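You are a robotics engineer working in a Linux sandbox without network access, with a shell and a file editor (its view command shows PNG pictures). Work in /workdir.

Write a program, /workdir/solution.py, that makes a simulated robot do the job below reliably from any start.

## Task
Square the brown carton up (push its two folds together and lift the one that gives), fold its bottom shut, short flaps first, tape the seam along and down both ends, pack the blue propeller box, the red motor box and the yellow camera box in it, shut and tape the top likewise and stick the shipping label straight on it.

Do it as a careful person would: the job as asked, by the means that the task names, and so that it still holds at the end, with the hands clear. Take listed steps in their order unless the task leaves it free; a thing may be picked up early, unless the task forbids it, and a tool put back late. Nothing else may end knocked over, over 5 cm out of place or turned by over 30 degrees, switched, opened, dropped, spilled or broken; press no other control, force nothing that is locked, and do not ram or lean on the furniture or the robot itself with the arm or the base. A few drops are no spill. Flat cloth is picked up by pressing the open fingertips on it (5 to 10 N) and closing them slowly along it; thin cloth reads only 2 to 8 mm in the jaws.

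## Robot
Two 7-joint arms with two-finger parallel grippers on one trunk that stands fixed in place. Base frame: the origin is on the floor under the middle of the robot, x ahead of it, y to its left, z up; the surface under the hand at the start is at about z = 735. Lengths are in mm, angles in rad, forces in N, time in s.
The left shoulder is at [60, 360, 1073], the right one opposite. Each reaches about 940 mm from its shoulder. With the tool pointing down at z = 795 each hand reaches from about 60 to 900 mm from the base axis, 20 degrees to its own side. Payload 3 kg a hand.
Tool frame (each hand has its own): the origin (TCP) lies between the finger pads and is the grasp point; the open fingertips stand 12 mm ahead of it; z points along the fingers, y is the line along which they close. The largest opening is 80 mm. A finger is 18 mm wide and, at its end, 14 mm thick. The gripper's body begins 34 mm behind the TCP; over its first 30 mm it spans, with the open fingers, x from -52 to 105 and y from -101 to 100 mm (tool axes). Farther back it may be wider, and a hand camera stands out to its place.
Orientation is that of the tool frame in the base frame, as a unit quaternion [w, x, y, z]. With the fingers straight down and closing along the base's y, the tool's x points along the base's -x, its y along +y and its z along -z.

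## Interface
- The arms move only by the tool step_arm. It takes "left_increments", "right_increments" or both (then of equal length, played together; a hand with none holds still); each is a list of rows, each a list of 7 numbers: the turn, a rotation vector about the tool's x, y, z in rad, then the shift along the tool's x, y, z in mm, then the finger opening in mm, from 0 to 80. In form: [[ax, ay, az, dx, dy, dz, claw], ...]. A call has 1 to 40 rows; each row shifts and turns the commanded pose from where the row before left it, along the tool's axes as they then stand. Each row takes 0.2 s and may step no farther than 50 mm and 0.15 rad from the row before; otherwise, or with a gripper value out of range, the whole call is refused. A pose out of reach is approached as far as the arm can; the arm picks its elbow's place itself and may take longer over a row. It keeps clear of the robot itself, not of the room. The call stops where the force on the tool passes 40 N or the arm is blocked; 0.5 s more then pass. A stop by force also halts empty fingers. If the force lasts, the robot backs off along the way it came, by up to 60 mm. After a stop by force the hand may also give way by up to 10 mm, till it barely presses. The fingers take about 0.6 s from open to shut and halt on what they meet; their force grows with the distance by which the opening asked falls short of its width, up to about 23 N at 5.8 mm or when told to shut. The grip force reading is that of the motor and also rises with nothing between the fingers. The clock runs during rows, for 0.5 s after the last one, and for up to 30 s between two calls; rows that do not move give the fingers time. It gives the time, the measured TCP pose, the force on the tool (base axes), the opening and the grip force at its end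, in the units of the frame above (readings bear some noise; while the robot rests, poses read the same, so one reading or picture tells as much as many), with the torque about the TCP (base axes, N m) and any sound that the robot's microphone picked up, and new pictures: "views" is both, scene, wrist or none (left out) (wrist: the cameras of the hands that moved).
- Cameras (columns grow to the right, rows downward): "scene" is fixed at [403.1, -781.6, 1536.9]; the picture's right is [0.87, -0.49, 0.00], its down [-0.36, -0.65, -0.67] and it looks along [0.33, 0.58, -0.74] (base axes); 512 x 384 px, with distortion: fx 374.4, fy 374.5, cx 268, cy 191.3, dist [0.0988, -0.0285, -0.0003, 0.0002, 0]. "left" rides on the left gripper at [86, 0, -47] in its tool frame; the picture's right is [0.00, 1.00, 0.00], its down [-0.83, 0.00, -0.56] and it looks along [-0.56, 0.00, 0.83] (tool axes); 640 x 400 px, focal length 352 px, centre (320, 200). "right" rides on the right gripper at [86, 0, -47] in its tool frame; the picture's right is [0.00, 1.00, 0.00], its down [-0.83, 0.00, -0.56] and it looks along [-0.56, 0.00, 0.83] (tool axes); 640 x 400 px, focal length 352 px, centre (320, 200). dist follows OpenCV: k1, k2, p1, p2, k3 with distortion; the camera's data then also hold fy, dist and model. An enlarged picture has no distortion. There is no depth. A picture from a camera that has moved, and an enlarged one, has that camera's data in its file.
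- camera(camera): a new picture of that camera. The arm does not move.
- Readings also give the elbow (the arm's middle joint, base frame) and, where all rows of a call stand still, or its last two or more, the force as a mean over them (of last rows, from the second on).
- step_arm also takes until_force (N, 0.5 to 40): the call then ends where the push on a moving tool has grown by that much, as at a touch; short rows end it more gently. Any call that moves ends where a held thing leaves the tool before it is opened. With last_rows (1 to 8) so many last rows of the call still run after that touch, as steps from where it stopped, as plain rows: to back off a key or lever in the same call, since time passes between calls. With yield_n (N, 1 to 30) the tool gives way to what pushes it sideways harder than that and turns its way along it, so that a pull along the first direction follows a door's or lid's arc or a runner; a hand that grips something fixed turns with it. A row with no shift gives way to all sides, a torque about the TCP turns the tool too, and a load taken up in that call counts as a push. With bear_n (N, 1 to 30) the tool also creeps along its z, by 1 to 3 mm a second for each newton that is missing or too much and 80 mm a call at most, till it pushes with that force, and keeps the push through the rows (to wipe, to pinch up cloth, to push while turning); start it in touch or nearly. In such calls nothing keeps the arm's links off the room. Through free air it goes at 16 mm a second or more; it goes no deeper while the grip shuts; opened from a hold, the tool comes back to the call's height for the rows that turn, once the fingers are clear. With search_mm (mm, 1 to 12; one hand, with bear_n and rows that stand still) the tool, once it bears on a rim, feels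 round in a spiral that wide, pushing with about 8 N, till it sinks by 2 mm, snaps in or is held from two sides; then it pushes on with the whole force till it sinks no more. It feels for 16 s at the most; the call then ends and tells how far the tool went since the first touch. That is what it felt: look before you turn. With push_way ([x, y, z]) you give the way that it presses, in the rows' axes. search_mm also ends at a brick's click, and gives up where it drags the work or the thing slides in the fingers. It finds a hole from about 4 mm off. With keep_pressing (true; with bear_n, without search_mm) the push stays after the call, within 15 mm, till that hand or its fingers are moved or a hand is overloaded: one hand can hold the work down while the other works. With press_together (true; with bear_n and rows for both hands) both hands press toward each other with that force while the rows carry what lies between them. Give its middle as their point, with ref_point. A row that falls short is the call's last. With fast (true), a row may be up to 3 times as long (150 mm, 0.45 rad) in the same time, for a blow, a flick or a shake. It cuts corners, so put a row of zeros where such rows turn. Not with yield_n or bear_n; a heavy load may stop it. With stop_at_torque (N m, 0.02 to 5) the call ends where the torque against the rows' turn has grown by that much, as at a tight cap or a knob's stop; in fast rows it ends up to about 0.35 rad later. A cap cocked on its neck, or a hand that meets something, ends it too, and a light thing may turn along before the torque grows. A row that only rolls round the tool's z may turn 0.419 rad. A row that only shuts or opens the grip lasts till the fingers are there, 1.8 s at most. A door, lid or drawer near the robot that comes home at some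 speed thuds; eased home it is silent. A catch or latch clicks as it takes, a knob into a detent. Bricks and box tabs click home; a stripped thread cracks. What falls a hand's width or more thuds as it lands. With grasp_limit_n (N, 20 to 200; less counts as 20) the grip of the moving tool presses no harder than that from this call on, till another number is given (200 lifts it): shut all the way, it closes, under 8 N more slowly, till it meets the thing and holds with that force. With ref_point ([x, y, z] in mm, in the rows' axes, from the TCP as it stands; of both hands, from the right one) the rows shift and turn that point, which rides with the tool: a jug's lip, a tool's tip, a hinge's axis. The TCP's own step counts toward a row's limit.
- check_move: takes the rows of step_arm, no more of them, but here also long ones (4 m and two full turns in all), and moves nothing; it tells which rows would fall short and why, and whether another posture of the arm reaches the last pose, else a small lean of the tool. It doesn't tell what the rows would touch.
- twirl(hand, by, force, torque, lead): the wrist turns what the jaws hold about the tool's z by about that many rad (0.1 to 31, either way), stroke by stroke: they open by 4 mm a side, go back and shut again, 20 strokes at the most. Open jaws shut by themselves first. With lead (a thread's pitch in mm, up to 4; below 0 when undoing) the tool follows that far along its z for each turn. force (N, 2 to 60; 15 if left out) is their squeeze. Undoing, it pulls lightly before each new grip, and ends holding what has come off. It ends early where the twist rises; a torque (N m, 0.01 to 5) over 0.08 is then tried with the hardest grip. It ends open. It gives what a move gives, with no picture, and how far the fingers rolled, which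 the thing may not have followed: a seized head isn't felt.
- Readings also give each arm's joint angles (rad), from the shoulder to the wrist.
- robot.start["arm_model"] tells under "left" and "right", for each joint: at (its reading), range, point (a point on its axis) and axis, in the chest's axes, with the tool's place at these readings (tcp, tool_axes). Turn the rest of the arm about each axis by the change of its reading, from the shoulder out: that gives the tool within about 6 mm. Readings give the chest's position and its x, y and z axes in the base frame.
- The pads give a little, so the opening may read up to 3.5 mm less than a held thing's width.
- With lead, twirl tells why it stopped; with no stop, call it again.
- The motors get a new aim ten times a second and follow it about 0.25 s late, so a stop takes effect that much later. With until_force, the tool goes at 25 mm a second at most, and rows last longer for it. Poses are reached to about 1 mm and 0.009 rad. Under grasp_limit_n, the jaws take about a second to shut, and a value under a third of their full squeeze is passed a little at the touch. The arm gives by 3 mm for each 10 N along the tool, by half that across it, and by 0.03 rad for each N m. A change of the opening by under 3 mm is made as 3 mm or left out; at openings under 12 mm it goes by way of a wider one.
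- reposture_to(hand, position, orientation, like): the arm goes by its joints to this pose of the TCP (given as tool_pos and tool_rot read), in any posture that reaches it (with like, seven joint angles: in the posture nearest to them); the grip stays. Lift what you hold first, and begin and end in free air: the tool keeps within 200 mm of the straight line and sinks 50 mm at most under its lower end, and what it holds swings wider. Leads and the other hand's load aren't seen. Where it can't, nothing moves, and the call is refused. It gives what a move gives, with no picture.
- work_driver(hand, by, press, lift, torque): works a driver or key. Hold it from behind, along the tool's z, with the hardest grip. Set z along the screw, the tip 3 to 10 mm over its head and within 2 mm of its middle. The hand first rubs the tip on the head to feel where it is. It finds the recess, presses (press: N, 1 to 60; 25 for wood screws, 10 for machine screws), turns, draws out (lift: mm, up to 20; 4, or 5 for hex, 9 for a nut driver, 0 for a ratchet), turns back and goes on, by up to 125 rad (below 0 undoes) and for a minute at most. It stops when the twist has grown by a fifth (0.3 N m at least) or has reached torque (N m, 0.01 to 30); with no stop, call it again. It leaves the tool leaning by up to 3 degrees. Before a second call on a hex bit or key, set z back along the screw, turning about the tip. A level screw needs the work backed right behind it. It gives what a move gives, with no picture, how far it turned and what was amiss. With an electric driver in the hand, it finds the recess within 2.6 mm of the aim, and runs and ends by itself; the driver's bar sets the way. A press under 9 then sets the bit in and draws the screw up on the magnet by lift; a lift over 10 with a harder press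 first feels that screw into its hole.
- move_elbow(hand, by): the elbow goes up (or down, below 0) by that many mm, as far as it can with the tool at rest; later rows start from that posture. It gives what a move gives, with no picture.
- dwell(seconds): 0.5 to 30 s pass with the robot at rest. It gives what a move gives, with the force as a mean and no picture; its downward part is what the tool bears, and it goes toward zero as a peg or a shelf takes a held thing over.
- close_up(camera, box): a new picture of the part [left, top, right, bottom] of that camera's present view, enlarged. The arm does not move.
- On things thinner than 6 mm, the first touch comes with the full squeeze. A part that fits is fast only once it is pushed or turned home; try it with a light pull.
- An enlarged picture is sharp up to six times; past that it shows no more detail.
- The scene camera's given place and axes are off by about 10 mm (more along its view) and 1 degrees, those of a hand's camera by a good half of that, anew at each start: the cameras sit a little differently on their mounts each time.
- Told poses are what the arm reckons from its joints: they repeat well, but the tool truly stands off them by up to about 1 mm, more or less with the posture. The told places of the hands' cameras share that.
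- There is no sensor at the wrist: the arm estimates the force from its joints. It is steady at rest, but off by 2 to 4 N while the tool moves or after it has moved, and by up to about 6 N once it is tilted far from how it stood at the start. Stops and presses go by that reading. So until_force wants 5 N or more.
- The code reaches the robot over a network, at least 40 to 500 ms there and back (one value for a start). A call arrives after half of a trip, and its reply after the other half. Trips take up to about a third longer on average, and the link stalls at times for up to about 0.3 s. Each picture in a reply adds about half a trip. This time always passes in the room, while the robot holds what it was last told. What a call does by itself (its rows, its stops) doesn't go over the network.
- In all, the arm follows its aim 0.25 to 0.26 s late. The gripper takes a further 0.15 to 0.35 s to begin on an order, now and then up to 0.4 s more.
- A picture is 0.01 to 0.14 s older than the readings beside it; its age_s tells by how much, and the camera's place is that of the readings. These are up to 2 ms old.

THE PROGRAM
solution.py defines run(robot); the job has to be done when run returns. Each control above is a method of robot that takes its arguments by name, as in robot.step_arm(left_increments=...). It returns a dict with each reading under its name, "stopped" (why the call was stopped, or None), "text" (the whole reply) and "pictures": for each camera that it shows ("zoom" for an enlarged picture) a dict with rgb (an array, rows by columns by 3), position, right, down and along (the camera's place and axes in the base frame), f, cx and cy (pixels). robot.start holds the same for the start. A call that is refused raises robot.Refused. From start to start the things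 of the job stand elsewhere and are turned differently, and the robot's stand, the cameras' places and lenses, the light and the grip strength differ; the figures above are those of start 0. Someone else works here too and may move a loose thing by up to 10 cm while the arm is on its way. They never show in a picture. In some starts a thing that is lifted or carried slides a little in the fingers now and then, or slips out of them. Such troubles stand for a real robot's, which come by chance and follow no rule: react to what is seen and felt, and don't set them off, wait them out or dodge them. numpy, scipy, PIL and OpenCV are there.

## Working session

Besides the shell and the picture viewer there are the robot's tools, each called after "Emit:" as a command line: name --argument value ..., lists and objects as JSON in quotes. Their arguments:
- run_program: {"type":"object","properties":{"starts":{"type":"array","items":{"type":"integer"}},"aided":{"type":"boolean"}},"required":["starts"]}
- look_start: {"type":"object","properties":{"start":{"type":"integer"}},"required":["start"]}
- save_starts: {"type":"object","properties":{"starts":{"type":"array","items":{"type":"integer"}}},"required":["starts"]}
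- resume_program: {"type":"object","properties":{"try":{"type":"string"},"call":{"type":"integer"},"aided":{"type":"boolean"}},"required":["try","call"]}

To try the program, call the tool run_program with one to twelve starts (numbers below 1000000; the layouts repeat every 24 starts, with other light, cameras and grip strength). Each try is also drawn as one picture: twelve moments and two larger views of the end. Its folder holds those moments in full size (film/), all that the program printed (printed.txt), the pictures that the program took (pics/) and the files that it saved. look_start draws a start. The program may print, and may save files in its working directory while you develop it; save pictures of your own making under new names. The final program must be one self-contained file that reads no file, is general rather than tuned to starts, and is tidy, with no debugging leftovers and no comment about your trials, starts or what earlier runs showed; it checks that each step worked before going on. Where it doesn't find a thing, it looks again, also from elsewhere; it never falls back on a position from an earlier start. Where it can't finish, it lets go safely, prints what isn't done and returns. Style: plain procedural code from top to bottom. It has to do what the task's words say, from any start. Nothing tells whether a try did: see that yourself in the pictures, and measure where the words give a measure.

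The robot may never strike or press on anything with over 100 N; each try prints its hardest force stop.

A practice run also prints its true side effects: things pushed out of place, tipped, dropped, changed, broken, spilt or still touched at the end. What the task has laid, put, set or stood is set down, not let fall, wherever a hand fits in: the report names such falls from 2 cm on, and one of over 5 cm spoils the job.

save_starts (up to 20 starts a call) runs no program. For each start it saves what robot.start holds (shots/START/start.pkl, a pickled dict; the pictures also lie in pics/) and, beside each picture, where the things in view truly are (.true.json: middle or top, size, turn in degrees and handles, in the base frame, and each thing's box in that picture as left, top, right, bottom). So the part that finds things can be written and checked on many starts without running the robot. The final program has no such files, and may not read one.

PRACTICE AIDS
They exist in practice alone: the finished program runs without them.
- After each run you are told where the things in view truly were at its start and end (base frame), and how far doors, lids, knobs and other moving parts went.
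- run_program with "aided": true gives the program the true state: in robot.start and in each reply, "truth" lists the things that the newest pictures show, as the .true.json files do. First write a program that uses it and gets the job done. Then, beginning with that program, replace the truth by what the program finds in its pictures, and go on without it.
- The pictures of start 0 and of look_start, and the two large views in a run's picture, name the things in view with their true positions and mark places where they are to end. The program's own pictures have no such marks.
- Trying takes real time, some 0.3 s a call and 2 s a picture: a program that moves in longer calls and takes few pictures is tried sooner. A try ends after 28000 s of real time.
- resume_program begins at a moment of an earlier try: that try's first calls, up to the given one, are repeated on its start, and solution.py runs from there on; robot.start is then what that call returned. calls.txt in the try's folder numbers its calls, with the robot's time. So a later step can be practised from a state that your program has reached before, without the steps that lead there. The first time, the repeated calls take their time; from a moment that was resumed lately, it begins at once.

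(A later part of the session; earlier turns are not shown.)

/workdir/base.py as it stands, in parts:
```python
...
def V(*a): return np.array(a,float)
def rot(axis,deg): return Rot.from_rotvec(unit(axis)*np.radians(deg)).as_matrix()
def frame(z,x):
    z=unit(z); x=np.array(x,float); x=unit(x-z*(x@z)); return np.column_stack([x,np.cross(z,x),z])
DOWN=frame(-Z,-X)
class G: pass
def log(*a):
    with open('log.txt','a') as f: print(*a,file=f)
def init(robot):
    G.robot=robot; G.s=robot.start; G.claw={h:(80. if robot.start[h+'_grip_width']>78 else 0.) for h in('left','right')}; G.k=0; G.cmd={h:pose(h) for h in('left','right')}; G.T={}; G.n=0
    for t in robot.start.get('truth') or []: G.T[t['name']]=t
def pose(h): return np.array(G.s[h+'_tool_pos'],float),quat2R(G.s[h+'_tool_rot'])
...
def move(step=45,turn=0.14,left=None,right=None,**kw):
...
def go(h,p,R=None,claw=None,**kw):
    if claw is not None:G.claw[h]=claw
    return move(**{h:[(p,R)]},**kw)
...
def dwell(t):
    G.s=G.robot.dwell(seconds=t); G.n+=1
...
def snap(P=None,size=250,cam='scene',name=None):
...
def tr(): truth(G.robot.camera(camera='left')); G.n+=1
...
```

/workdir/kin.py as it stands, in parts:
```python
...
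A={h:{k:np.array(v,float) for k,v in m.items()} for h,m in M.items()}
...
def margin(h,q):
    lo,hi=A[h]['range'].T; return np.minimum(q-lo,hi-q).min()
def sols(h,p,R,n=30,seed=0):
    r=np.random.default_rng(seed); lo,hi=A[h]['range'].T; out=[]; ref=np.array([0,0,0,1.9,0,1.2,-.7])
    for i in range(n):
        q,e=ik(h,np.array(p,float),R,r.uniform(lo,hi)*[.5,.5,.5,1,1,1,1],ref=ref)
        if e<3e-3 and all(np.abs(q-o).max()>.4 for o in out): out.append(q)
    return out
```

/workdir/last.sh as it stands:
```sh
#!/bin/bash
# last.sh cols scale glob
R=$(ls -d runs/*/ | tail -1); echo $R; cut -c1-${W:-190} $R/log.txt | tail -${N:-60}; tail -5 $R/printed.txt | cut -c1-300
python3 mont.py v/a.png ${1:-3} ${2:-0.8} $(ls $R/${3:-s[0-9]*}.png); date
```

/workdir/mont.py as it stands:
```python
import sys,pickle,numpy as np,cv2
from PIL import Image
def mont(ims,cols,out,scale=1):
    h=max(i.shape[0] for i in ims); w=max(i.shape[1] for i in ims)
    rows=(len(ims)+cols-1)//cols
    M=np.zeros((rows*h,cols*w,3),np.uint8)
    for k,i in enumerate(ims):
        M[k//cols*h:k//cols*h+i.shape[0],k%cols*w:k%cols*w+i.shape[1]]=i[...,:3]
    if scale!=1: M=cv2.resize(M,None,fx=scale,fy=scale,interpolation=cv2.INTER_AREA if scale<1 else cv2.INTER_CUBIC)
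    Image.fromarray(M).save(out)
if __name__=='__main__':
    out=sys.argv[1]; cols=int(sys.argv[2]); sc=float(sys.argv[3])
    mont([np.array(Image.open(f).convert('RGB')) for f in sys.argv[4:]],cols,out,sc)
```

View /workdir/v/a.png

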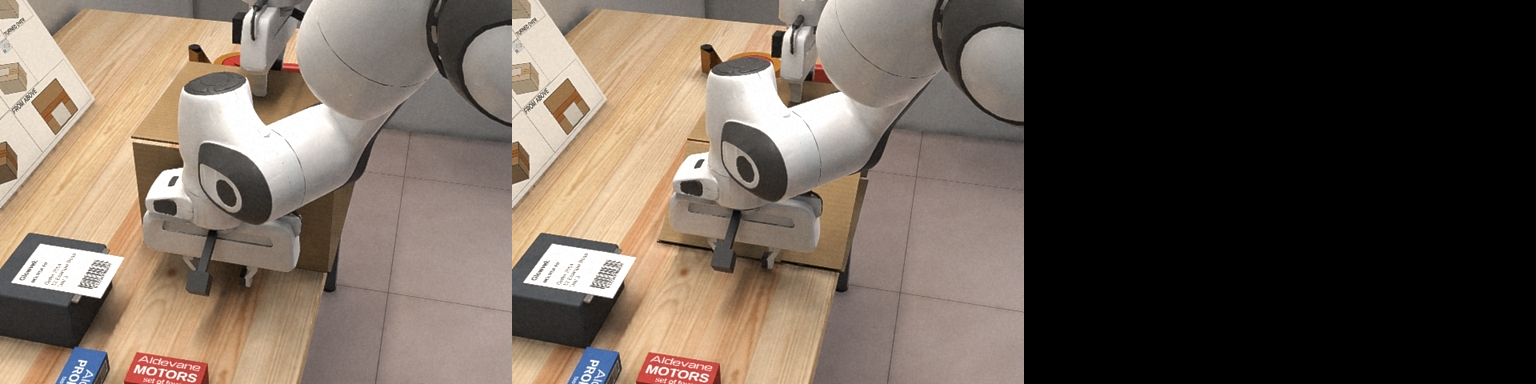

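```bash
cd /workdir
cat > t.py <<'E'
from kin import *
from base import *
def hand(az,pitch,roll):
    d=rot(Z,az)@rot(Y,pitch)@X
    return rot(d,roll)@frame(d,Z)
for h,p in(('left',(560,0,810)),('left',(560,-150,810)),('right',(560,-170,810))):
  for az in (-70,-30,0,30):
    if h=='right': az=-az
    for pitch in(0,20):
      for roll in (-25,0,25):
        S=sols(h,p,hand(az,pitch,roll),n=8)
        S.sort(key=lambda q:-margin(h,q))
        print(h,p,az,pitch,roll,[(np.round(q,1).tolist(),round(margin(h,q),2)) for q in S[:1]])
print(A['left']['range'])
E
time python3 t.py
```

```text
left (560, 0, 810) -70 0 -25 [([-0.2, 0.9, 0.6, 2.1, 2.1, 1.1, 0.4], np.float64(0.81))]
left (560, 0, 810) -70 0 0 [([-0.2, 0.9, 0.5, 2.1, 2.1, 1.1, 0.0], np.float64(0.79))]
left (560, 0, 810) -70 0 25 [([1.7, 1.7, -1.0, 2.2, -2.8, 1.8, 0.8], np.float64(0.05))]
left (560, 0, 810) -70 20 -25 [([0.0, 0.7, 0.5, 2.1, 2.2, 0.8, 0.6], np.float64(0.71))]
left (560, 0, 810) -70 20 0 [([0.1, 0.7, 0.4, 2.1, 2.2, 0.8, 0.2], np.float64(0.7))]
left (560, 0, 810) -70 20 25 [([0.1, 0.7, 0.4, 2.1, 2.2, 0.8, -0.2], np.float64(0.69))]
left (560, 0, 810) -30 0 -25 [([-1.3, -1.3, 2.2, 2.2, -2.5, 1.0, 1.2], np.float64(0.34))]
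left (560, 0, 810) -30 0 0 []
left (560, 0, 810) -30 0 25 []
left (560, 0, 810) -30 20 -25 []
left (560, 0, 810) -30 20 0 []
left (560, 0, 810) -30 20 25 []
left (560, 0, 810) 0 0 -25 [([0.8, 0.8, 0.1, 2.1, -2.3, 1.4, 0.2], np.float64(0.58))]
left (560, 0, 810) 0 0 0 [([0.9, 0.8, 0.0, 2.1, -2.3, 1.4, -0.2], np.float64(0.6))]
left (560, 0, 810) 0 0 25 [([0.9, 0.8, -0.0, 2.1, -2.2, 1.4, -0.6], np.float64(0.62))]
left (560, 0, 810) 0 20 -25 [([-1.4, -1.1, 2.1, 2.0, -2.0, 0.3, 0.6], np.float64(0.65))]
left (560, 0, 810) 0 20 0 [([-1.4, -1.1, 2.1, 2.0, -2.0, 0.3, 0.1], np.float64(0.62))]
left (560, 0, 810) 0 20 25 [([0.7, 0.6, 0.1, 2.1, -2.2, 1.0, -0.8], np.float64(0.63))]
left (560, 0, 810) 30 0 -25 [([1.0, 0.9, -0.1, 1.8, -1.6, 1.5, 0.0], np.float64(0.84))]
left (560, 0, 810) 30 0 0 [([1.0, 0.9, -0.1, 1.8, -1.6, 1.5, -0.4], np.float64(0.84))]
left (560, 0, 810) 30 0 25 [([1.0, 0.9, -0.1, 1.8, -1.6, 1.5, -0.8], np.float64(0.84))]
left (560, 0, 810) 30 20 -25 [([0.9, 0.7, 0.0, 1.9, -1.6, 1.2, -0.1], np.float64(1.0))]
left (560, 0, 810) 30 20 0 [([0.9, 0.7, 0.0, 1.9, -1.6, 1.2, -0.5], np.float64(1.0))]
left (560, 0, 810) 30 20 25 [([0.8, 0.7, 0.0, 1.9, -1.6, 1.2, -1.0], np.float64(1.0))]
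left (560, -150, 810) -70 0 -25 [([0.0, 1.1, 0.7, 1.8, 2.2, 0.9, 0.3], np.float64(0.63))]
left (560, -150, 810) -70 0 0 [([0.1, 1.0, 0.6, 1.8, 2.3, 0.9, -0.1], np.float64(0.6))]
left (560, -150, 810) -70 0 25 []
left (560, -150, 810) -70 20 -25 [([0.2, 0.9, 0.5, 1.8, 2.3, 0.5, 0.5], np.float64(0.52))]
left (560, -150, 810) -70 20 0 [([0.3, 0.9, 0.5, 1.8, 2.4, 0.6, 0.1], np.float64(0.51))]
left (560, -150, 810) -70 20 25 [([0.4, 0.8, 0.4, 1.8, 2.4, 0.6, -0.3], np.float64(0.5))]
left (560, -150, 810) -30 0 -25 [([-1.3, -1.4, 2.1, 1.8, -2.3, 0.7, 1.0], np.float64(0.33))]
left (560, -150, 810) -30 0 0 [([0.9, 0.8, 0.0, 1.9, -2.8, 1.2, -0.2], np.float64(0.1))]
left (560, -150, 810) -30 0 25 [([0.9, 0.8, -0.1, 1.9, -2.7, 1.2, -0.6], np.float64(0.12))]
left (560, -150, 810) -30 20 -25 [([0.5, 0.8, 0.4, 1.9, -2.7, 0.8, -0.0], np.float64(0.14))]
left (560, -150, 810) -30 20 0 [([0.6, 0.8, 0.3, 1.8, -2.7, 0.8, -0.4], np.float64(0.15))]
left (560, -150, 810) -30 20 25 [([0.6, 0.8, 0.2, 1.8, -2.7, 0.8, -0.8], np.float64(0.16))]
left (560, -150, 810) 0 0 -25 [([1.1, 0.9, -0.1, 1.7, -2.0, 1.3, 0.0], np.float64(0.78))]
left (560, -150, 810) 0 0 0 [([1.1, 0.9, -0.1, 1.7, -2.0, 1.3, -0.4], np.float64(0.78))]
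left (560, -150, 810) 0 0 25 [([1.1, 1.0, -0.1, 1.7, -2.0, 1.3, -0.8], np.float64(0.78))]
left (560, -150, 810) 0 20 -25 [([0.9, 0.8, 0.1, 1.7, -1.9, 1.0, -0.2], np.float64(0.9))]
left (560, -150, 810) 0 20 0 [([0.9, 0.8, 0.0, 1.7, -1.9, 1.0, -0.6], np.float64(0.9))]
left (560, -150, 810) 0 20 25 [([0.9, 0.8, 0.0, 1.7, -1.9, 1.0, -1.0], np.float64(0.9))]
left (560, -150, 810) 30 0 -25 [([1.3, 1.2, -0.3, 1.3, -1.3, 1.5, -0.3], np.float64(0.52))]
left (560, -150, 810) 30 0 0 [([1.3, 1.2, -0.3, 1.3, -1.3, 1.5, -0.7], np.float64(0.53))]
left (560, -150, 810) 30 0 25 [([1.3, 1.2, -0.2, 1.3, -1.3, 1.5, -1.2], np.float64(0.53))]
left (560, -150, 810) 30 20 -25 [([1.1, 1.0, -0.1, 1.4, -1.2, 1.2, -0.3], np.float64(0.71))]
left (560, -150, 810) 30 20 0 [([1.1, 1.0, -0.1, 1.4, -1.3, 1.3, -0.8], np.float64(0.71))]
left (560, -150, 810) 30 20 25 [([1.1, 1.0, -0.1, 1.4, -1.3, 1.3, -1.2], np.float64(0.71))]
right (560, -170, 810) 70 0 -25 []
right (560, -170, 810) 70 0 0 [([-0.4, 0.7, 0.3, 2.2, 1.8, 1.3, 0.1], np.float64(0.79))]
right (560, -170, 810) 70 0 25 [([-0.4, 0.8, 0.4, 2.2, 1.8, 1.3, 0.6], np.float64(0.79))]
right (560, -170, 810) 70 20 -25 [([-0.1, 0.5, 0.2, 2.3, 1.9, 1.0, -0.2], np.float64(0.73))]
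right (560, -170, 810) 70 20 0 [([-0.1, 0.5, 0.2, 2.3, 1.8, 1.0, 0.3], np.float64(0.73))]
right (560, -170, 810) 70 20 25 [([-0.2, 0.6, 0.3, 2.3, 1.8, 1.0, 0.7], np.float64(0.73))]
right (560, -170, 810) 30 0 -25 []
right (560, -170, 810) 30 0 0 []
right (560, -170, 810) 30 0 25 [([-0.6, 0.9, 0.7, 2.5, 2.6, 1.3, -0.0], np.float64(0.31))]
right (560, -170, 810) 30 20 -25 []
right (560, -170, 810) 30 20 0 []
right (560, -170, 810) 30 20 25 []
right (560, -170, 810) 0 0 -25 [([0.7, 0.6, -0.1, 2.5, -2.5, 1.5, -0.4], np.float64(0.33))]
right (560, -170, 810) 0 0 0 [([0.6, 0.6, -0.0, 2.5, -2.6, 1.5, 0.0], np.float64(0.31))]
right (560, -170, 810) 0 0 25 [([0.6, 0.6, 0.0, 2.5, -2.6, 1.5, 0.4], np.float64(0.29))]
right (560, -170, 810) 0 20 -25 [([0.4, 0.5, 0.1, 2.5, -2.6, 1.1, -0.6], np.float64(0.25))]
right (560, -170, 810) 0 20 0 [([0.3, 0.5, 0.2, 2.5, -2.6, 1.1, -0.2], np.float64(0.25))]
right (560, -170, 810) 0 20 25 [([0.2, 0.5, 0.2, 2.5, -2.6, 1.1, 0.2], np.float64(0.24))]
right (560, -170, 810) -30 0 -25 [([0.8, 0.7, -0.0, 2.2, -1.9, 1.5, -0.6], np.float64(0.79))]
right (560, -170, 810) -30 0 0 [([0.8, 0.7, -0.0, 2.2, -1.9, 1.5, -0.2], np.float64(0.79))]
right (560, -170, 810) -30 0 25 [([0.7, 0.7, -0.0, 2.2, -1.9, 1.5, 0.3], np.float64(0.79))]
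right (560, -170, 810) -30 20 -25 [([0.5, 0.5, 0.1, 2.3, -1.9, 1.2, -0.8], np.float64(0.73))]
right (560, -170, 810) -30 20 0 [([0.5, 0.5, 0.1, 2.3, -1.9, 1.2, -0.3], np.float64(0.73))]
right (560, -170, 810) -30 20 25 [([0.5, 0.5, 0.1, 2.3, -1.9, 1.2, 0.1], np.float64(0.73))]
[[-2.86  2.86]
 [-1.73  1.73]
 [-2.86  2.86]
 [ 0.1   3.04]
 [-2.86  2.86]
 [-0.58  3.12]
 [-3.65  2.08]]
real	0m18.821s
user	0m18.443s
sys	0m0.183s
```

```bash
cd /workdir && sed -n 30,36p runs/017_start8/calls.txt | cut -c1-150; cat >> base.py <<'E'
def hand(az,pitch,roll=0):
    d=rot(Z,az)@rot(Y,pitch)@X
    return rot(d,roll)@frame(d,rot(Z,az)@rot(Y,pitch)@Z)
def tip(P,R,*c): return (np.array(P,float)-12*R[:,2],R,*c)
E
cat base.py > solution.py && cat >> solution.py <<'E'
def run(robot):
    init(robot); G.claw={'left':50,'right':80}
    G.cmd['right']=(V(633,-164,915),rot(Z,-1)@rot(X,6)@DOWN)
    p,R=G.cmd['left']
    move(left=[(p+V(0,30,10),),(V(560,150,900),R,0)]); tr()
    R=hand(-70,15); H=V(591,29,800)
    move(left=[(V(520,120,900),frame(-Z,Y)),(V(520,120,900),hand(-90,45,0)@rot(Z,-90)),tip(V(530,100,850),R)]); log(G.s['left_joint angles']); tr()
    def P(phi,r=38):
        f=np.radians(phi); return H+r*V(-np.cos(f),-np.sin(f),0)+(3+12*np.sin(f))*V(-np.sin(f),np.cos(f),0)
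    move(left=[tip(P(0)+V(0,20,0),R)]); tr()
    for phi in (0,15,30,45,60,75,85,92):
        move(left=[tip(P(phi),R)],step=6); tr()
    snap([600,-80,800],200)
    move(left=[tip(P(92)+V(-40,10,0),R),tip(P(92)+V(-70,120,60),R)],step=10); tr()
    snap([600,-80,800],200)
    for k in range(4):
        p,R=G.cmd['right']; go('right',p+V(0,-3,5),step=3); tr()
    snap([600,-80,800],200)
E
```

```text
30 29.2 s step_arm
31 29.3 s camera
32 30.9 s step_arm
33 30.9 s camera
34 31.0 s close_up
35 51.8 s dwell
36 51.8 s camera
```

```bash
cd /workdir && sed -i 's|move(left=\[(V(520,120,900),frame(-Z,Y)),(V(520,120,900),hand(-90,45,0)@rot(Z,-90)),|move(left=[(V(520,150,920),DOWN),(V(520,150,920),frame(-Z,-Y)),|' solution.py && grep -n "520,150" solution.py
```

```text
106:    move(left=[(V(520,150,920),DOWN),(V(520,150,920),frame(-Z,-Y)),tip(V(530,100,850),R)]); log(G.s['left_joint angles']); tr()
```

Emit:
resume_program --try "runs/017_start8" --call 32 --aided true

```text
start 8: the program ran to its end; ended at 60 s after 38 calls; force stops 0; side effects: none; picture: runs/018_start8/film.png
truly, at the start (base frame, mm): brown carton middle [705.0, -70.0, 737.0], turned -90.0 degrees; blue propeller box middle [747.0, 333.0, 750.0], turned 92.0 degrees; brown carton inside top [660.0, -70.0, 823.0], turned -90.0 degrees; red motor box middle [651.0, 280.0, 752.0], turned -178.0 degrees; yellow camera box middle [554.0, 326.0, 752.0], turned -17.0 degrees; shipping label middle [805.0, 185.0, 810.0], turned -90.0 degrees; brown carton back bottom flap middle [611.0, -240.0, 747.0], turned to 0.0 degrees (shut 90.0, open 0.0); brown carton back wall middle [705.0, -240.0, 747.0], turned to 178.0 degrees (shut 90.0, open 0.0); brown carton front bottom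 flap middle [611.0, -70.0, 737.0], turned to 0.0 degrees (shut 90.0, open 0.0); brown carton left bottom flap middle [615.0, -35.0, 744.0], turned to 0.0 degrees (shut 90.0, open 0.0); brown carton left wall middle [705.0, -35.0, 744.0], turned to 2.0 degrees (shut 90.0, open 0.0); brown carton back top flap middle [799.0, -240.0, 747.0], turned to 0.0 degrees (shut 90.0, open 0.0); brown carton front top flap middle [799.0, -70.0, 737.0], turned to 0.0 degrees (shut 90.0, open 0.0); brown carton left top flap middle [795.0, -35.0, 744.0], turned to 0.0 degrees (shut 90.0, open 0.0); red tape gun middle [719.0, -488.0, 764.0], turned 5.0 degrees
truly, at the end (base frame, mm): brown carton middle [627.0, -78.0, 738.0], turned -88.0 degrees; blue propeller box middle [747.0, 333.0, 750.0], turned 92.0 degrees; red motor box middle [651.0, 280.0, 752.0], turned -178.0 degrees; yellow camera box middle [554.0, 326.0, 752.0], turned -17.0 degrees; shipping label middle [805.0, 185.0, 810.0], turned -90.0 degrees; brown carton back wall middle [629.0, -96.0, 911.0], turned to 96.1 degrees (shut 90.0, open 0.0); brown carton right wall middle [632.0, -208.0, 824.0], turned to 83.9 degrees (shut 90.0, open 0.0); brown carton left bottom flap middle [545.0, 5.0, 823.0], turned to 39.7 degrees (shut 90.0, open 0.0); brown carton back top flap middle [723.0, -92.0, 910.0], turned to 0.0 degrees (shut 90.0, open 0.0); brown carton back bottom flap middle [536.0, -99.0, 913.0], turned to -1.2 degrees (shut 90.0, open 0.0); brown carton right top flap middle [722.0, -205.0, 823.0], turned to -0.0 degrees (shut 90.0, open 0.0); brown carton right bottom flap middle [542.0, -211.0, 825.0], turned to -0.0 degrees (shut 90.0, open 0.0); brown carton left wall middle [624.0, 35.0, 825.0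], turned to 83.9 degrees (shut 90.0, open 0.0); brown carton left top flap middle [714.0, 38.0, 824.0], turned to 0.0 degrees (shut 90.0, open 0.0); brown carton front bottom flap middle [533.0, -81.0, 737.0], turned to -2.3 degrees (shut 90.0, open 0.0); brown carton front top flap middle [720.0, -75.0, 737.0], turned to 0.3 degrees (shut 90.0, open 0.0)
truly, parts that move: brown carton back bottom flap turns from 90 (shut) to 0 (open) degrees: 0 at the start, -1.9 to 0 on the way, -1.2 at the end; brown carton back wall turns from 90 (shut) to 0 (open) degrees: 178 at the start, 88.4 to 178 on the way, 96.1 at the end; brown carton front bottom flap turns from 90 (shut) to 0 (open) degrees: 0 at the start, -2.3 to 0.3 on the way, -2.3 at the end; brown carton left bottom flap turns from 90 (shut) to 0 (open) degrees: 0 at the start, 0 to 78.1 on the way, 39.7 at the end; brown carton left wall turns from 90 (shut) to 0 (open) degrees: 2 at the start, 2 to 91.6 on the way, 83.9 at the end; brown carton back top flap turns from 90 (shut) to 0 (open) degrees: 0 at the start, 0 to 0 on the way, 0 at the end; brown carton front top flap turns from 90 (shut) to 0 (open) degrees: 0 at the start, 0 to 0.3 on the way, 0.3 at the end; brown carton left top flap turns from 90 (shut) to 0 (open) degrees: 0 at the start, 0 to 0 on the way, 0 at the end
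```

```bash
cd /workdir && N=90 W=150 ./last.sh 3 1
```

```text
runs/018_start8/
#1 t32 left to [560. 150. 900.] err [ -3.  -10.   -1.3] [ 2.   0.1 -0.3] F [0.7, -1.2, -0.5] g 0.0 34.0 
    T ([636.0, -89.0, 737.0], -91.0, 0) bbF=0.0 btF=0.0 bW=88.4 fbF=0.1 ftF=0.1 lbF=0.0 ltF=0.0 lW=91.6
#3 t40 left to [526. 111. 853.] err [-2.9 -8.7 -2.1] [ 1.9  0.  -0.3] F [-0.8, -1.7, -1.4] g 0.0 34.3 
[-0.113, 0.433, 0.37, 2.417, 2.023, 0.988, 0.213]
    T ([636.0, -89.0, 737.0], -91.0, 0) bbF=0.0 btF=0.0 bW=88.4 fbF=0.1 lbF=0.0 ltF=0.0 lW=91.6 rbF=-0.0 rtF=-0.0 rW=91.6
#5 t41 left to [549.  63. 803.] err [-3.4 -6.5 -4.4] [ 1.9  0.2 -0.6] F [-2.2, -2.2, -1.4] g 0.0 34.0 
    T ([636.0, -89.0, 737.0], -91.0, 0) bbF=0.0 btF=0.0 bW=88.5 fbF=0.1 ftF=0.1 lbF=0.1 ltF=0.0 lW=91.5
#7 t43 left to [549.  43. 803.] err [-2.3 -3.  -4.2] [ 1.9  0.1 -0.2] F [-0.9, 7.0, 2.8] g 0.0 33.8 
    T ([635.0, -89.0, 737.0], -91.0, 0) bbF=0.0 btF=0.0 bW=88.8 fbF=0.1 ftF=0.1 lbF=16.0 ltF=0.0 lW=91.2
#9 t44 left to [549.  36. 803.] err [-2.  -1.4 -4.4] [ 1.9  0.1 -0. ] F [-1.0, 8.6, 2.8] g 0.0 34.0 
    T ([635.0, -89.0, 737.0], -91.0, 0) bbF=0.0 btF=0.0 bW=88.9 fbF=0.1 ftF=0.1 lbF=22.8 ltF=0.0 lW=91.1
#11 t45 left to [550.  29. 803.] err [-1.7  0.  -4.4] [ 1.8 -0.   0.2] F [-1.1, 10.2, 3.4] g 0.0 33.7 
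    T ([634.0, -90.0, 737.0], -90.0, 0) bbF=0.0 btF=0.0 bW=89.0 fbF=0.1 ftF=0.1 lbF=30.7 ltF=0.0 lW=91.0
#13 t46 left to [552.  21. 803.] err [-2.3  0.2 -5.2] [1.9 0.  0.4] F [-3.1, 10.4, 1.8] g 0.0 34.1 
    T ([634.0, -90.0, 737.0], -90.0, 0) bbF=0.0 btF=0.0 bW=89.0 fbF=0.1 ftF=0.1 lbF=45.4 ltF=0.0 lW=91.1
#15 t47 left to [556.  14. 803.] err [-3.8 -1.5 -6.5] [ 1.9  0.1 -0. ] F [-5.4, 8.1, -0.6] g 0.0 34.4 
    T ([634.0, -90.0, 737.0], -90.0, 0) bbF=0.0 btF=0.0 bW=88.7 fbF=0.1 ftF=0.1 lbF=60.9 ltF=0.0 lW=91.3 rbF=-0.0
#17 t48 left to [563.   7. 803.] err [-4.5 -0.1 -7.5] [ 1.2  0.  -0.2] F [-7.2, 11.0, -2.2] g 0.0 33.7 
    T ([635.0, -90.0, 737.0], -90.0, 0) bbF=-0.7 btF=0.0 bW=89.2 fbF=0.1 ftF=0.1 lbF=70.5 ltF=0.0 lW=90.8 rbF=-0.0
#19 t49 left to [569.   3. 803.] err [-5.3  0.4 -7.9] [ 0.6 -0.1 -0.2] F [-8.1, 13.4, -2.7] g 0.0 33.6 
    T ([637.0, -91.0, 737.0], -91.0, 0) bbF=-1.1 btF=0.0 bW=89.5 fbF=0.1 ftF=0.1 lbF=74.7 ltF=0.0 lW=90.5 rbF=-0.0
#21 t50 left to [573.   1. 803.] err [-4.5  0.8 -7.6] [ 0.4 -0.3 -0.2] F [-7.7, 13.8, -2.6] g 0.0 34.5 
    T ([639.0, -91.0, 737.0], -92.0, 0) bbF=-1.9 btF=0.0 bW=89.5 fbF=0.1 ftF=0.1 lbF=78.1 ltF=0.0 lW=90.5 rbF=-0.0
   snap s01
    T  bbF=-1.9 btF=0.0 bW=89.5 fbF=0.1 ftF=0.1 lbF=78.1 ltF=0.0 lW=90.5 rbF=-0.0
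#25 t55 left to [503. 121. 863.] err [-2.7 -8.3 -2.4] [ 1.9  0.3 -0.4] F [-1.0, -2.8, -2.9] g 0.0 33.9 
    T ([629.0, -88.0, 737.0], -87.0, 0) bbF=-1.3 btF=0.0 bW=88.6 fbF=0.1 ftF=0.1 lbF=39.9 ltF=0.0 lW=91.4 rbF=-0.0 rtF=-0.0
   snap s02
    T ([629.0, -88.0, 737.0], -87.0, 0) bbF=-1.3 btF=0.0 bW=88.6 fbF=0.1 ftF=0.1 lbF=39.9 ltF=0.0 lW=91.4 rbF=-0.0 rtF=-0.0
#29 t56 right to [ 633. -167.  920.] err [ 1.8 -0.5  4.3] [-0.7 -0.3  0.3] F [3.4, 0.0, 9.6] g 79.9 0.0 
    T ([629.0, -88.0, 737.0], -87.0, 0) bbF=-1.3 btF=0.0 bW=89.4 fbF=0.3 ftF=0.1 lbF=39.8 ltF=0.0 lW=90.6 rbF=-0.0 rtF=-0.0
#31 t57 right to [ 633. -170.  925.] err [-0.6 -0.9 -0.3] [-0.2  0.2  0.1] F [0.2, 0.8, -0.8] g 79.9 0.1 
    T ([627.0, -78.0, 737.0], -88.0, 0) bbF=-1.2 btF=0.0 bW=93.8 fbF=-0.3 ftF=0.1 lbF=39.8 ltF=0.0 lW=86.2 rbF=-0.0 rtF=-0.0
#33 t58 right to [ 633. -173.  930.] err [-0.3 -0.8 -0.4] [-0.   0.2  0.1] F [-1.1, 1.0, -1.5] g 79.9 0.1 
    T ([627.0, -78.0, 738.0], -88.0, 1) bbF=-1.2 btF=0.0 bW=96.1 fbF=-2.3 ftF=0.3 lbF=39.8 ltF=0.0 lW=83.9 rbF=-0.0 rtF=-0.0
#35 t59 right to [ 633. -176.  935.] err [-0.2 -0.2 -0.5] [-0.   0.2  0.1] F [-1.2, 0.4, -1.0] g 79.9 0.1 
    T ([627.0, -78.0, 738.0], -88.0, 1) bbF=-1.2 btF=0.0 bW=96.1 fbF=-2.3 ftF=0.3 lbF=39.7 ltF=0.0 lW=83.9 rbF=-0.0 rtF=-0.0
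   snap s03
    T ([627.0, -78.0, 738.0], -88.0, 1) bbF=-1.2 btF=0.0 bW=96.1 fbF=-2.3 ftF=0.3 lbF=39.7 ltF=0.0 lW=83.9 rbF=-0.0 rtF=-0.0
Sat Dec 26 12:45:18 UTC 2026
```

View /workdir/v/a.png

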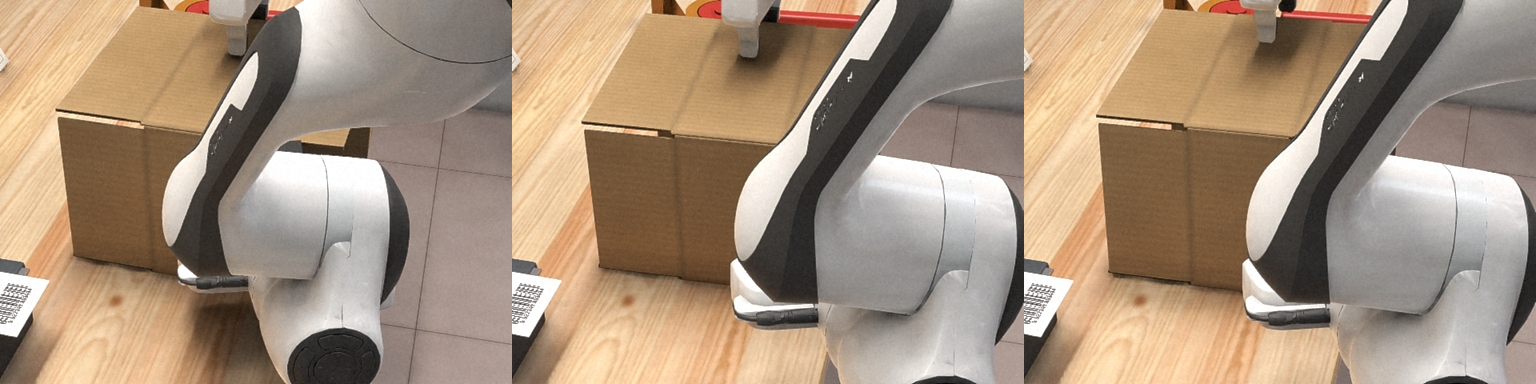

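```bash
cd /workdir
tail -2 runs/018_start8/calls.txt; cat >> base.py <<'E'
def sync():
    for h in G.cmd: G.cmd[h]=pose(h)
def squeeze(c,Rc,th,pre,half=122,t=48,w=60):
    o={}
    for h,s in(('left',1),('right',-1)):
        R=Rc@rot(Y,th)@rot(X,-s*t)@frame(-Z,s*Y); o[h]=(np.array(c)+Rc@V(0,s*(half-pre),0)-R@V(-9,0,12),R,w)
    return o
def both(*ws,**kw): return move(left=[w['left'] for w in ws],right=[w['right'] for w in ws],**kw)
E
cat base.py > solution.py && cat >> solution.py <<'E'
def run(robot):
    init(robot)
    move(left=[(V(480,200,980),frame(-Z,-Y),60),(V(500,200,980),DOWN),(V(520,200,980),frame(-Z,Y))],right=[(V(600,-250,1000),DOWN,60),(V(600,-330,980),frame(-Z,-Y))]); sync()
    c=V(628,-86,824); Rc=rot(Z,2)
    both(squeeze(c+V(0,0,100),Rc,-45,-40),squeeze(c,Rc,-45,-20)); log(G.s['left_joint angles'],G.s['right_joint angles']); tr()
    both(squeeze(c,Rc,-45,6),step=6); tr()
    c2=V(628,-86,910)
    both(*[squeeze(c2,Rc,th,6) for th in range(-45,46,15)],step=15,turn=.1); log(G.s['left_joint angles'],G.s['right_joint angles']); tr()
    snap(c2,220)
    c3=V(628,-86,873)
    both(squeeze(c3,Rc,45,6),step=5); tr()
    both(squeeze(c3,Rc,45,-20),step=6); tr()
    both(squeeze(c3+V(0,0,130),Rc,0,-80)); tr()
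    snap(c2,220)
E
```

```text
69 59.4 s camera
70 59.5 s close_up
```

Emit:
resume_program --try "runs/018_start8" --call 68 --aided true

```text
start 8: the program ran to its end; ended at 84 s after 17 calls; force stops 0; side effects: none; picture: runs/019_start8/film.png
truly, at the start (base frame, mm): brown carton middle [705.0, -70.0, 737.0], turned -90.0 degrees; blue propeller box middle [747.0, 333.0, 750.0], turned 92.0 degrees; brown carton inside top [660.0, -70.0, 823.0], turned -90.0 degrees; red motor box middle [651.0, 280.0, 752.0], turned -178.0 degrees; yellow camera box middle [554.0, 326.0, 752.0], turned -17.0 degrees; shipping label middle [805.0, 185.0, 810.0], turned -90.0 degrees; brown carton back bottom flap middle [611.0, -240.0, 747.0], turned to 0.0 degrees (shut 90.0, open 0.0); brown carton back wall middle [705.0, -240.0, 747.0], turned to 178.0 degrees (shut 90.0, open 0.0); brown carton front bottom flap middle [611.0, -70.0, 737.0], turned to 0.0 degrees (shut 90.0, open 0.0); brown carton left bottom flap middle [615.0, -35.0, 744.0], turned to 0.0 degrees (shut 90.0, open 0.0); brown carton left wall middle [705.0, -35.0, 744.0], turned to 2.0 degrees (shut 90.0, open 0.0); brown carton back top flap middle [799.0, -240.0, 747.0], turned to 0.0 degrees (shut 90.0, open 0.0); brown carton front top flap middle [799.0, -70.0, 737.0], turned to 0.0 degrees (shut 90.0, open 0.0); brown carton left top flap middle [795.0, -35.0, 744.0], turned to 0.0 degrees (shut 90.0, open 0.0); red tape gun middle [719.0, -488.0, 764.0], turned 5.0 degrees
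truly, at the end (base frame, mm): brown carton middle [601.0, -61.0, 738.0], turned -97.0 degrees; blue propeller box middle [747.0, 333.0, 750.0], turned 92.0 degrees; red motor box middle [651.0, 280.0, 752.0], turned -178.0 degrees; yellow camera box middle [554.0, 326.0, 752.0], turned -17.0 degrees; shipping label middle [805.0, 185.0, 810.0], turned -90.0 degrees; brown carton left wall middle [616.0, 47.0, 825.0], turned to 81.1 degrees (shut 90.0, open 0.0); brown carton right top flap middle [677.0, -205.0, 821.0], turned to -0.0 degrees (shut 90.0, open 0.0); brown carton right wall middle [588.0, -195.0, 823.0], turned to 81.1 degrees (shut 90.0, open 0.0); brown carton left top flap middle [705.0, 37.0, 823.0], turned to 0.0 degrees (shut 90.0, open 0.0); brown carton left bottom flap middle [532.0, 30.0, 822.0], turned to 38.2 degrees (shut 90.0, open 0.0); brown carton back top flap middle [695.0, -98.0, 908.0], turned to 0.0 degrees (shut 90.0, open 0.0); brown carton back wall middle [602.0, -88.0, 910.0], turned to 98.9 degrees (shut 90.0, open 0.0); brown carton back bottom flap middle [509.0, -77.0, 913.0], turned to -1.1 degrees (shut 90.0, open 0.0); brown carton right bottom flap middle [499.0, -185.0, 825.0], turned to -0.0 degrees (shut 90.0, open 0.0); red tape gun middle [719.0, -488.0, 764.0], turned 5.0 degrees; label feeder middle [831.0, 185.0, 772.0], turned -90.0 degrees
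truly, parts that move: brown carton back bottom flap turns from 90 (shut) to 0 (open) degrees: 0 at the start, -1.9 to 0 on the way, -1.1 at the end; brown carton back wall turns from 90 (shut) to 0 (open) degrees: 178 at the start, 88.4 to 178 on the way, 98.9 at the end; brown carton front bottom flap turns from 90 (shut) to 0 (open) degrees: 0 at the start, -11.3 to 0.3 on the way, -4.4 at the end; brown carton left bottom flap turns from 90 (shut) to 0 (open) degrees: 0 at the start, 0 to 78.1 on the way, 38.2 at the end; brown carton left wall turns from 90 (shut) to 0 (open) degrees: 2 at the start, 2 to 91.6 on the way, 81.1 at the end; brown carton back top flap turns from 90 (shut) to 0 (open) degrees: 0 at the start, 0 to 0 on the way, 0 at the end; brown carton front top flap turns from 90 (shut) to 0 (open) degrees: 0 at the start, 0 to 1.8 on the way, 1.8 at the end; brown carton left top flap turns from 90 (shut) to 0 (open) degrees: 0 at the start, 0 to 0 on the way, 0 at the end
```

```bash
cd /workdir && N=90 W=150 ./last.sh 3 1;  tail -2 runs/019_start8/calls.txt
```

```text
runs/019_start8/
#1 t67 left to [520. 200. 980.] err [ 0.  -0.9 -0.1] [ 0.   0.  -0.4] F [-1.0, -0.6, 0.6] g 60.3 0.1 
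#1 t67 right to [ 600. -330.  980.] err [ 0.  -0.1 -1. ] [-0.1 -0.1  0. ] F [-0.1, 0.1, 0.6] g 60.1 0.1 
#2 t70 left to [622.  71. 825.] err [0.7 1.2 0.2] [ 0.2 -0.   0.3] F [1.6, -2.6, -1.8] g 60.3 0.1 
#2 t70 right to [ 633. -243.  825.] err [ 0.1  0.1 -0.2] [ 0.3 -0.1 -0.2] F [0.4, 0.9, 1.2] g 60.1 0.1 
[0.492, 0.564, -0.098, 2.101, 2.323, 0.731, -3.641] [-0.248, 0.543, 0.284, 2.182, 1.806, 0.78, -3.639]
    T ([627.0, -78.0, 738.0], -88.0, 1) bbF=-1.2 btF=0.0 bW=96.1 fbF=-2.3 ftF=0.3 lbF=39.7 ltF=0.0 lW=83.9 rbF=-0.0
#4 t72 left to [622.  45. 825.] err [1.  5.3 0.1] [0.6 0.1 0.4] F [0.2, 5.6, -2.3] g 60.3 0.1 
#4 t72 right to [ 632. -217.  825.] err [-0.  -2.7  0.2] [-0.1  0.  -0.3] F [-0.1, -6.5, -1.6] g 60.1 0.1 
    T ([627.0, -83.0, 765.0], -85.0, 12) bbF=-1.2 btF=0.0 bW=104.5 fbF=-9.8 ftF=0.8 lbF=40.3 ltF=0.0 lW=75.5 rbF=-0.0
#6 t77 left to [624.  45. 911.] err [ 1.4  3.8 -0.1] [0.5 0.  0.7] F [-0.4, 3.4, -0.1] g 60.3 0.0 
#6 t77 right to [ 634. -217.  911.] err [-0.5 -2.5 -0.2] [-0.1 -0.2 -0.3] F [-0.3, -5.7, -1.1] g 60.1 0.1 
[0.321, 0.7, -0.094, 1.609, 1.07, 1.457, -1.421] [-0.096, 0.707, 0.094, 1.587, 0.756, 1.613, -1.524]
    T  bbF=-1.2 btF=0.0 bW=106.5 fbF=-11.3 lbF=39.7 ltF=0.0 lW=73.5 rbF=-0.0
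   snap s01
    T ([609.0, -73.0, 765.0], -92.0, 12) bbF=-1.2 btF=0.0 bW=106.5 fbF=-11.3 lbF=39.7 ltF=0.0 lW=73.5 rbF=-0.0
#10 t80 left to [624.  45. 874.] err [ 1.8  4.  -0.3] [ 0.1 -0.2  0.4] F [-1.5, 2.2, 0.4] g 60.3 0.1 
#10 t80 right to [ 634. -217.  874.] err [ 0.3 -2.  -0.4] [0.2 0.1 0.1] F [0.2, -5.9, -0.6] g 60.1 0.0 
    T ([611.0, -78.0, 766.0], -91.0, 13) bbF=-1.2 btF=0.0 bW=106.6 fbF=-11.2 lbF=39.3 ltF=0.0 lW=73.4 rbF=-0.0
#12 t82 left to [623.  71. 874.] err [ 0.5  0.8 -0. ] [0.1 0.1 0.3] F [-1.8, -4.0, -1.2] g 60.3 0.0 
#12 t82 right to [ 634. -243.  874.] err [-0.1  0.1  0.2] [ 0.1  0.2 -0. ] F [0.6, 1.9, -0.5] g 60.1 0.0 
    T ([601.0, -61.0, 738.0], -97.0, 1) bbF=-1.1 btF=0.0 bW=98.9 fbF=-4.4 lbF=38.2 ltF=0.0 lW=81.1 rbF=-0.0
#14 t84 left to [ 620.  131. 1004.] err [-0.6  1.3 -0.2] [0.3 0.1 0.4] F [-0.4, -1.6, -1.1] g 60.3 0.0 
#14 t84 right to [ 636. -303. 1004.] err [-0.6 -0.6 -0. ] [ 0.1 -0.3 -0.2] F [-0.1, -1.1, 0.4] g 60.1 0.0 
    T ([601.0, -61.0, 738.0], -97.0, 1) bbF=-1.1 btF=0.0 bW=98.9 fbF=-4.4 lbF=38.2 ltF=0.0 lW=81.1 rbF=-0.0
   snap s02
    T ([601.0, -61.0, 738.0], -97.0, 1) bbF=-1.1 btF=0.0 bW=98.9 fbF=-4.4 lbF=38.2 ltF=0.0 lW=81.1 rbF=-0.0 rW=81.1
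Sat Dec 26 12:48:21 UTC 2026
84 83.7 s camera
85 83.9 s close_up
```

View /workdir/v/a.png

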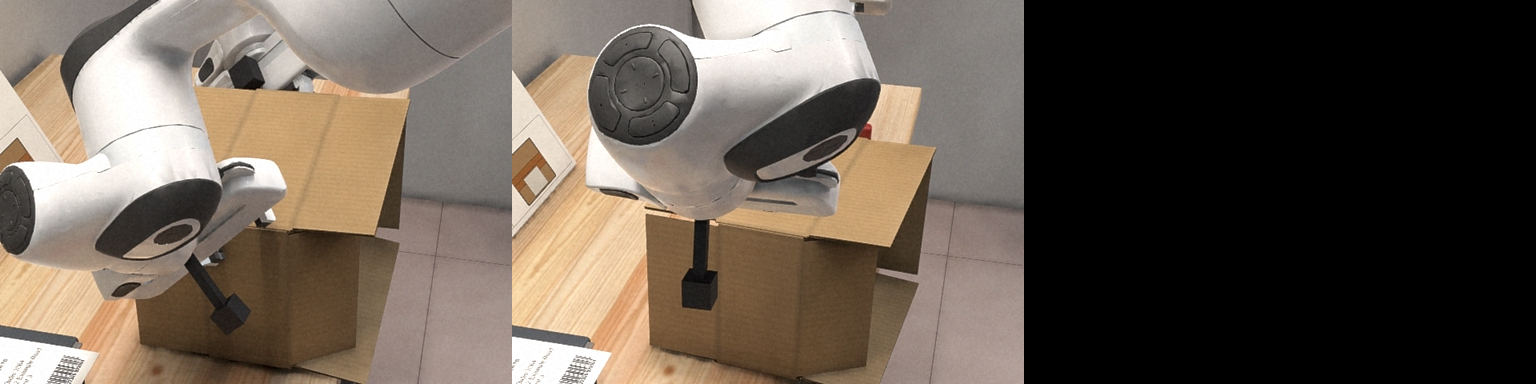

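```bash
cd /workdir && ls runs/019_start8/film; cat runs/019_start8/calls.txt | tail -19
```

```text
00_29s.png
01_40s.png
02_46s.png
03_46s.png
04_55s.png
05_67s.png
06_77s.png
07_77s.png
08_83s.png
09_83s.png
10_84s.png
11_84s.png
67 59.2 s step_arm
68 59.3 s camera
69 66.8 s step_arm
70 69.9 s step_arm
71 70.0 s camera
72 71.6 s step_arm
73 71.6 s camera
74 77.1 s step_arm
75 77.2 s camera
76 77.3 s camera
77 77.4 s close_up
78 79.8 s step_arm
79 79.9 s camera
80 81.5 s step_arm
81 81.6 s camera
82 83.5 s step_arm
83 83.5 s camera
84 83.7 s camera
85 83.9 s close_up
```

View /workdir/runs/019_start8/film.png

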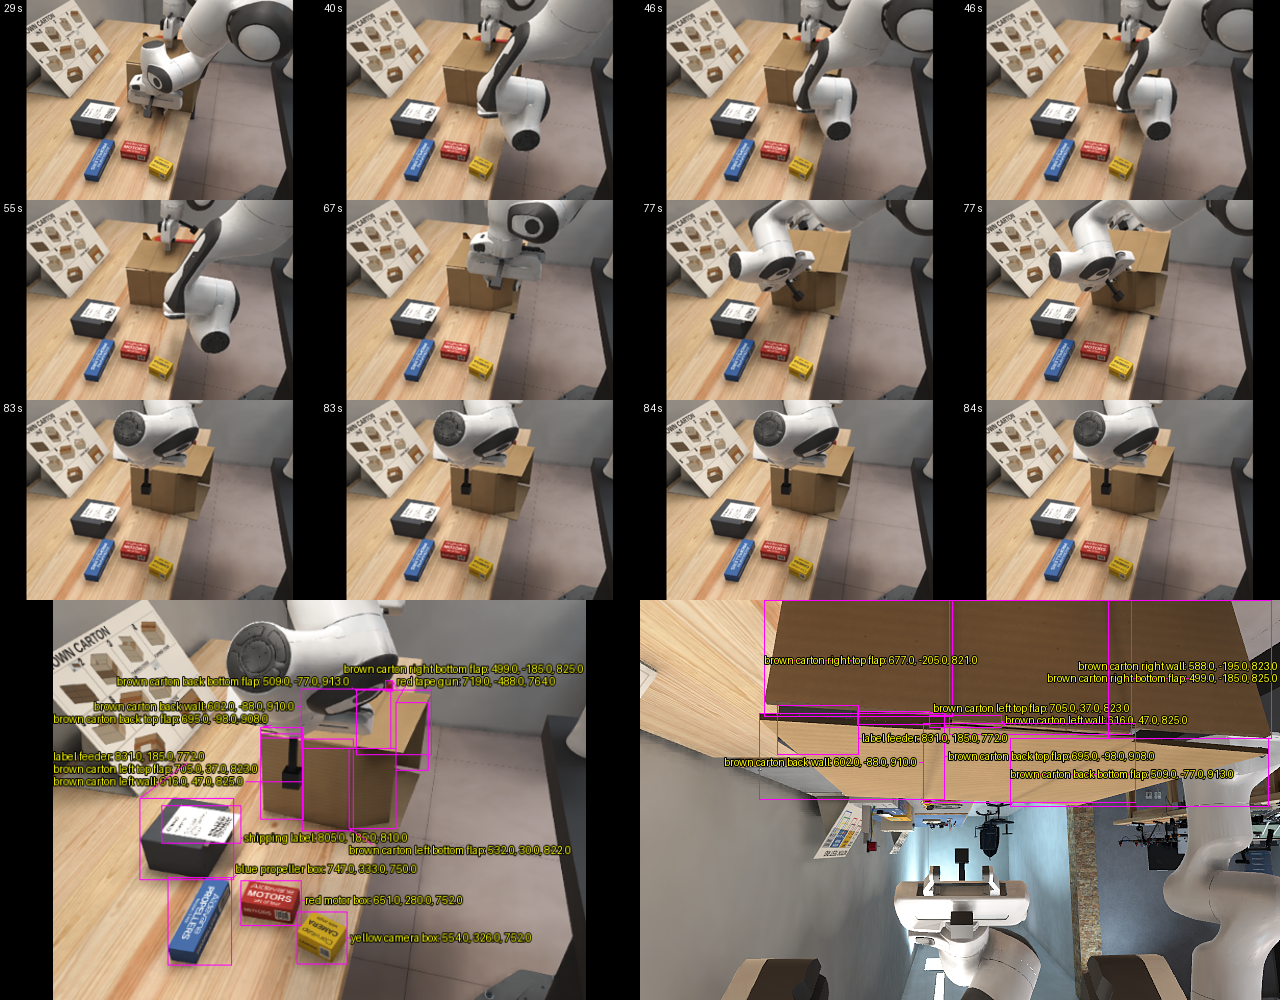

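```bash
cd /workdir && cat base.py > solution.py && cat >> solution.py <<'E'
def run(robot):
    init(robot); G.claw={'left':60,'right':60}
    c=V(628,-84,824); Rc=rot(Z,2)
    dwell(2); log(G.s['left_contact_force'],G.s['right_contact_force'])
    for pre in (6,11):
        both(squeeze(c,Rc,-45,pre),step=4); tr()
    for dz in (10,20,40,60,86):
        both(squeeze(c+V(0,0,dz),Rc,-45,11),step=4); tr()
    dwell(2); log(G.s['left_contact_force'],G.s['right_contact_force'])
    c2=c+V(0,0,86)
    for th in range(-30,46,15):
        both(squeeze(c2,Rc,th,11),step=15,turn=.1); tr()
    snap(c2,220)
    c3=V(628,-86,873)
    both(squeeze(c3,Rc,45,11),step=5); tr()
    both(squeeze(c3,Rc,45,-20),step=6); tr()
    both(squeeze(c3+V(0,0,130),Rc,0,-80)); tr()
    snap(c2,220)
E
```

```text
(no output)
```

Emit:
resume_program --try "runs/019_start8" --call 70 --aided true

```text
start 8: the program ran to its end; ended at 101 s after 38 calls; force stops 0; side effects: none; picture: runs/020_start8/film.png
truly, at the start (base frame, mm): brown carton middle [705.0, -70.0, 737.0], turned -90.0 degrees; blue propeller box middle [747.0, 333.0, 750.0], turned 92.0 degrees; brown carton inside top [660.0, -70.0, 823.0], turned -90.0 degrees; red motor box middle [651.0, 280.0, 752.0], turned -178.0 degrees; yellow camera box middle [554.0, 326.0, 752.0], turned -17.0 degrees; shipping label middle [805.0, 185.0, 810.0], turned -90.0 degrees; brown carton back bottom flap middle [611.0, -240.0, 747.0], turned to 0.0 degrees (shut 90.0, open 0.0); brown carton back wall middle [705.0, -240.0, 747.0], turned to 178.0 degrees (shut 90.0, open 0.0); brown carton front bottom flap middle [611.0, -70.0, 737.0], turned to 0.0 degrees (shut 90.0, open 0.0); brown carton left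 bottom flap middle [615.0, -35.0, 744.0], turned to 0.0 degrees (shut 90.0, open 0.0); brown carton left wall middle [705.0, -35.0, 744.0], turned to 2.0 degrees (shut 90.0, open 0.0); brown carton back top flap middle [799.0, -240.0, 747.0], turned to 0.0 degrees (shut 90.0, open 0.0); brown carton front top flap middle [799.0, -70.0, 737.0], turned to 0.0 degrees (shut 90.0, open 0.0); brown carton left top flap middle [795.0, -35.0, 744.0], turned to 0.0 degrees (shut 90.0, open 0.0); red tape gun middle [719.0, -488.0, 764.0], turned 5.0 degrees
truly, at the end (base frame, mm): brown carton middle [617.0, -35.0, 739.0], turned -92.0 degrees; blue propeller box middle [747.0, 333.0, 750.0], turned 92.0 degrees; red motor box middle [651.0, 280.0, 752.0], turned -178.0 degrees; yellow camera box middle [554.0, 326.0, 752.0], turned -17.0 degrees; shipping label middle [805.0, 185.0, 810.0], turned -90.0 degrees; brown carton left wall middle [623.0, 53.0, 821.0], turned to 67.0 degrees (shut 90.0, open 0.0); brown carton right wall middle [614.0, -190.0, 818.0], turned to 67.0 degrees (shut 90.0, open 0.0); brown carton left bottom flap middle [535.0, 42.0, 818.0], turned to 21.4 degrees (shut 90.0, open 0.0); brown carton left top flap middle [713.0, 51.0, 818.0], turned to -1.2 degrees (shut 90.0, open 0.0); brown carton back wall middle [621.0, -102.0, 899.0], turned to 113.0 degrees (shut 90.0, open 0.0); brown carton right top flap middle [704.0, -192.0, 815.0], turned to 1.3 degrees (shut 90.0, open 0.0); brown carton back top flap middle [714.0, -105.0, 896.0], turned to -0.0 degrees (shut 90.0, open 0.0); brown carton right bottom flap middle [525.0, -187.0, 822.0], turned to -0.0 degrees (shut 90.0, open 0.0); brown carton back bottom flap middle [527.0, -99.0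, 904.0], turned to -0.9 degrees (shut 90.0, open 0.0); red tape gun middle [719.0, -488.0, 764.0], turned 5.0 degrees; label feeder middle [831.0, 185.0, 772.0], turned -90.0 degrees
truly, parts that move: brown carton back bottom flap turns from 90 (shut) to 0 (open) degrees: 0 at the start, -1.2 to 0 on the way, -0.9 at the end; brown carton back wall turns from 90 (shut) to 0 (open) degrees: 178 at the start, 96.1 to 178 on the way, 113 at the end; brown carton front bottom flap turns from 90 (shut) to 0 (open) degrees: 0 at the start, -11.8 to 0 on the way, -6.8 at the end; brown carton left bottom flap turns from 90 (shut) to 0 (open) degrees: 0 at the start, 0 to 40.4 on the way, 21.4 at the end; brown carton left wall turns from 90 (shut) to 0 (open) degrees: 2 at the start, 2 to 83.9 on the way, 67 at the end; brown carton back top flap turns from 90 (shut) to 0 (open) degrees: 0 at the start, 0 to 0 on the way, -0 at the end; brown carton front top flap turns from 90 (shut) to 0 (open) degrees: 0 at the start, 0 to 1 on the way, 1 at the end; brown carton left top flap turns from 90 (shut) to 0 (open) degrees: 0 at the start, -3.5 to 0 on the way, -1.2 at the end
```

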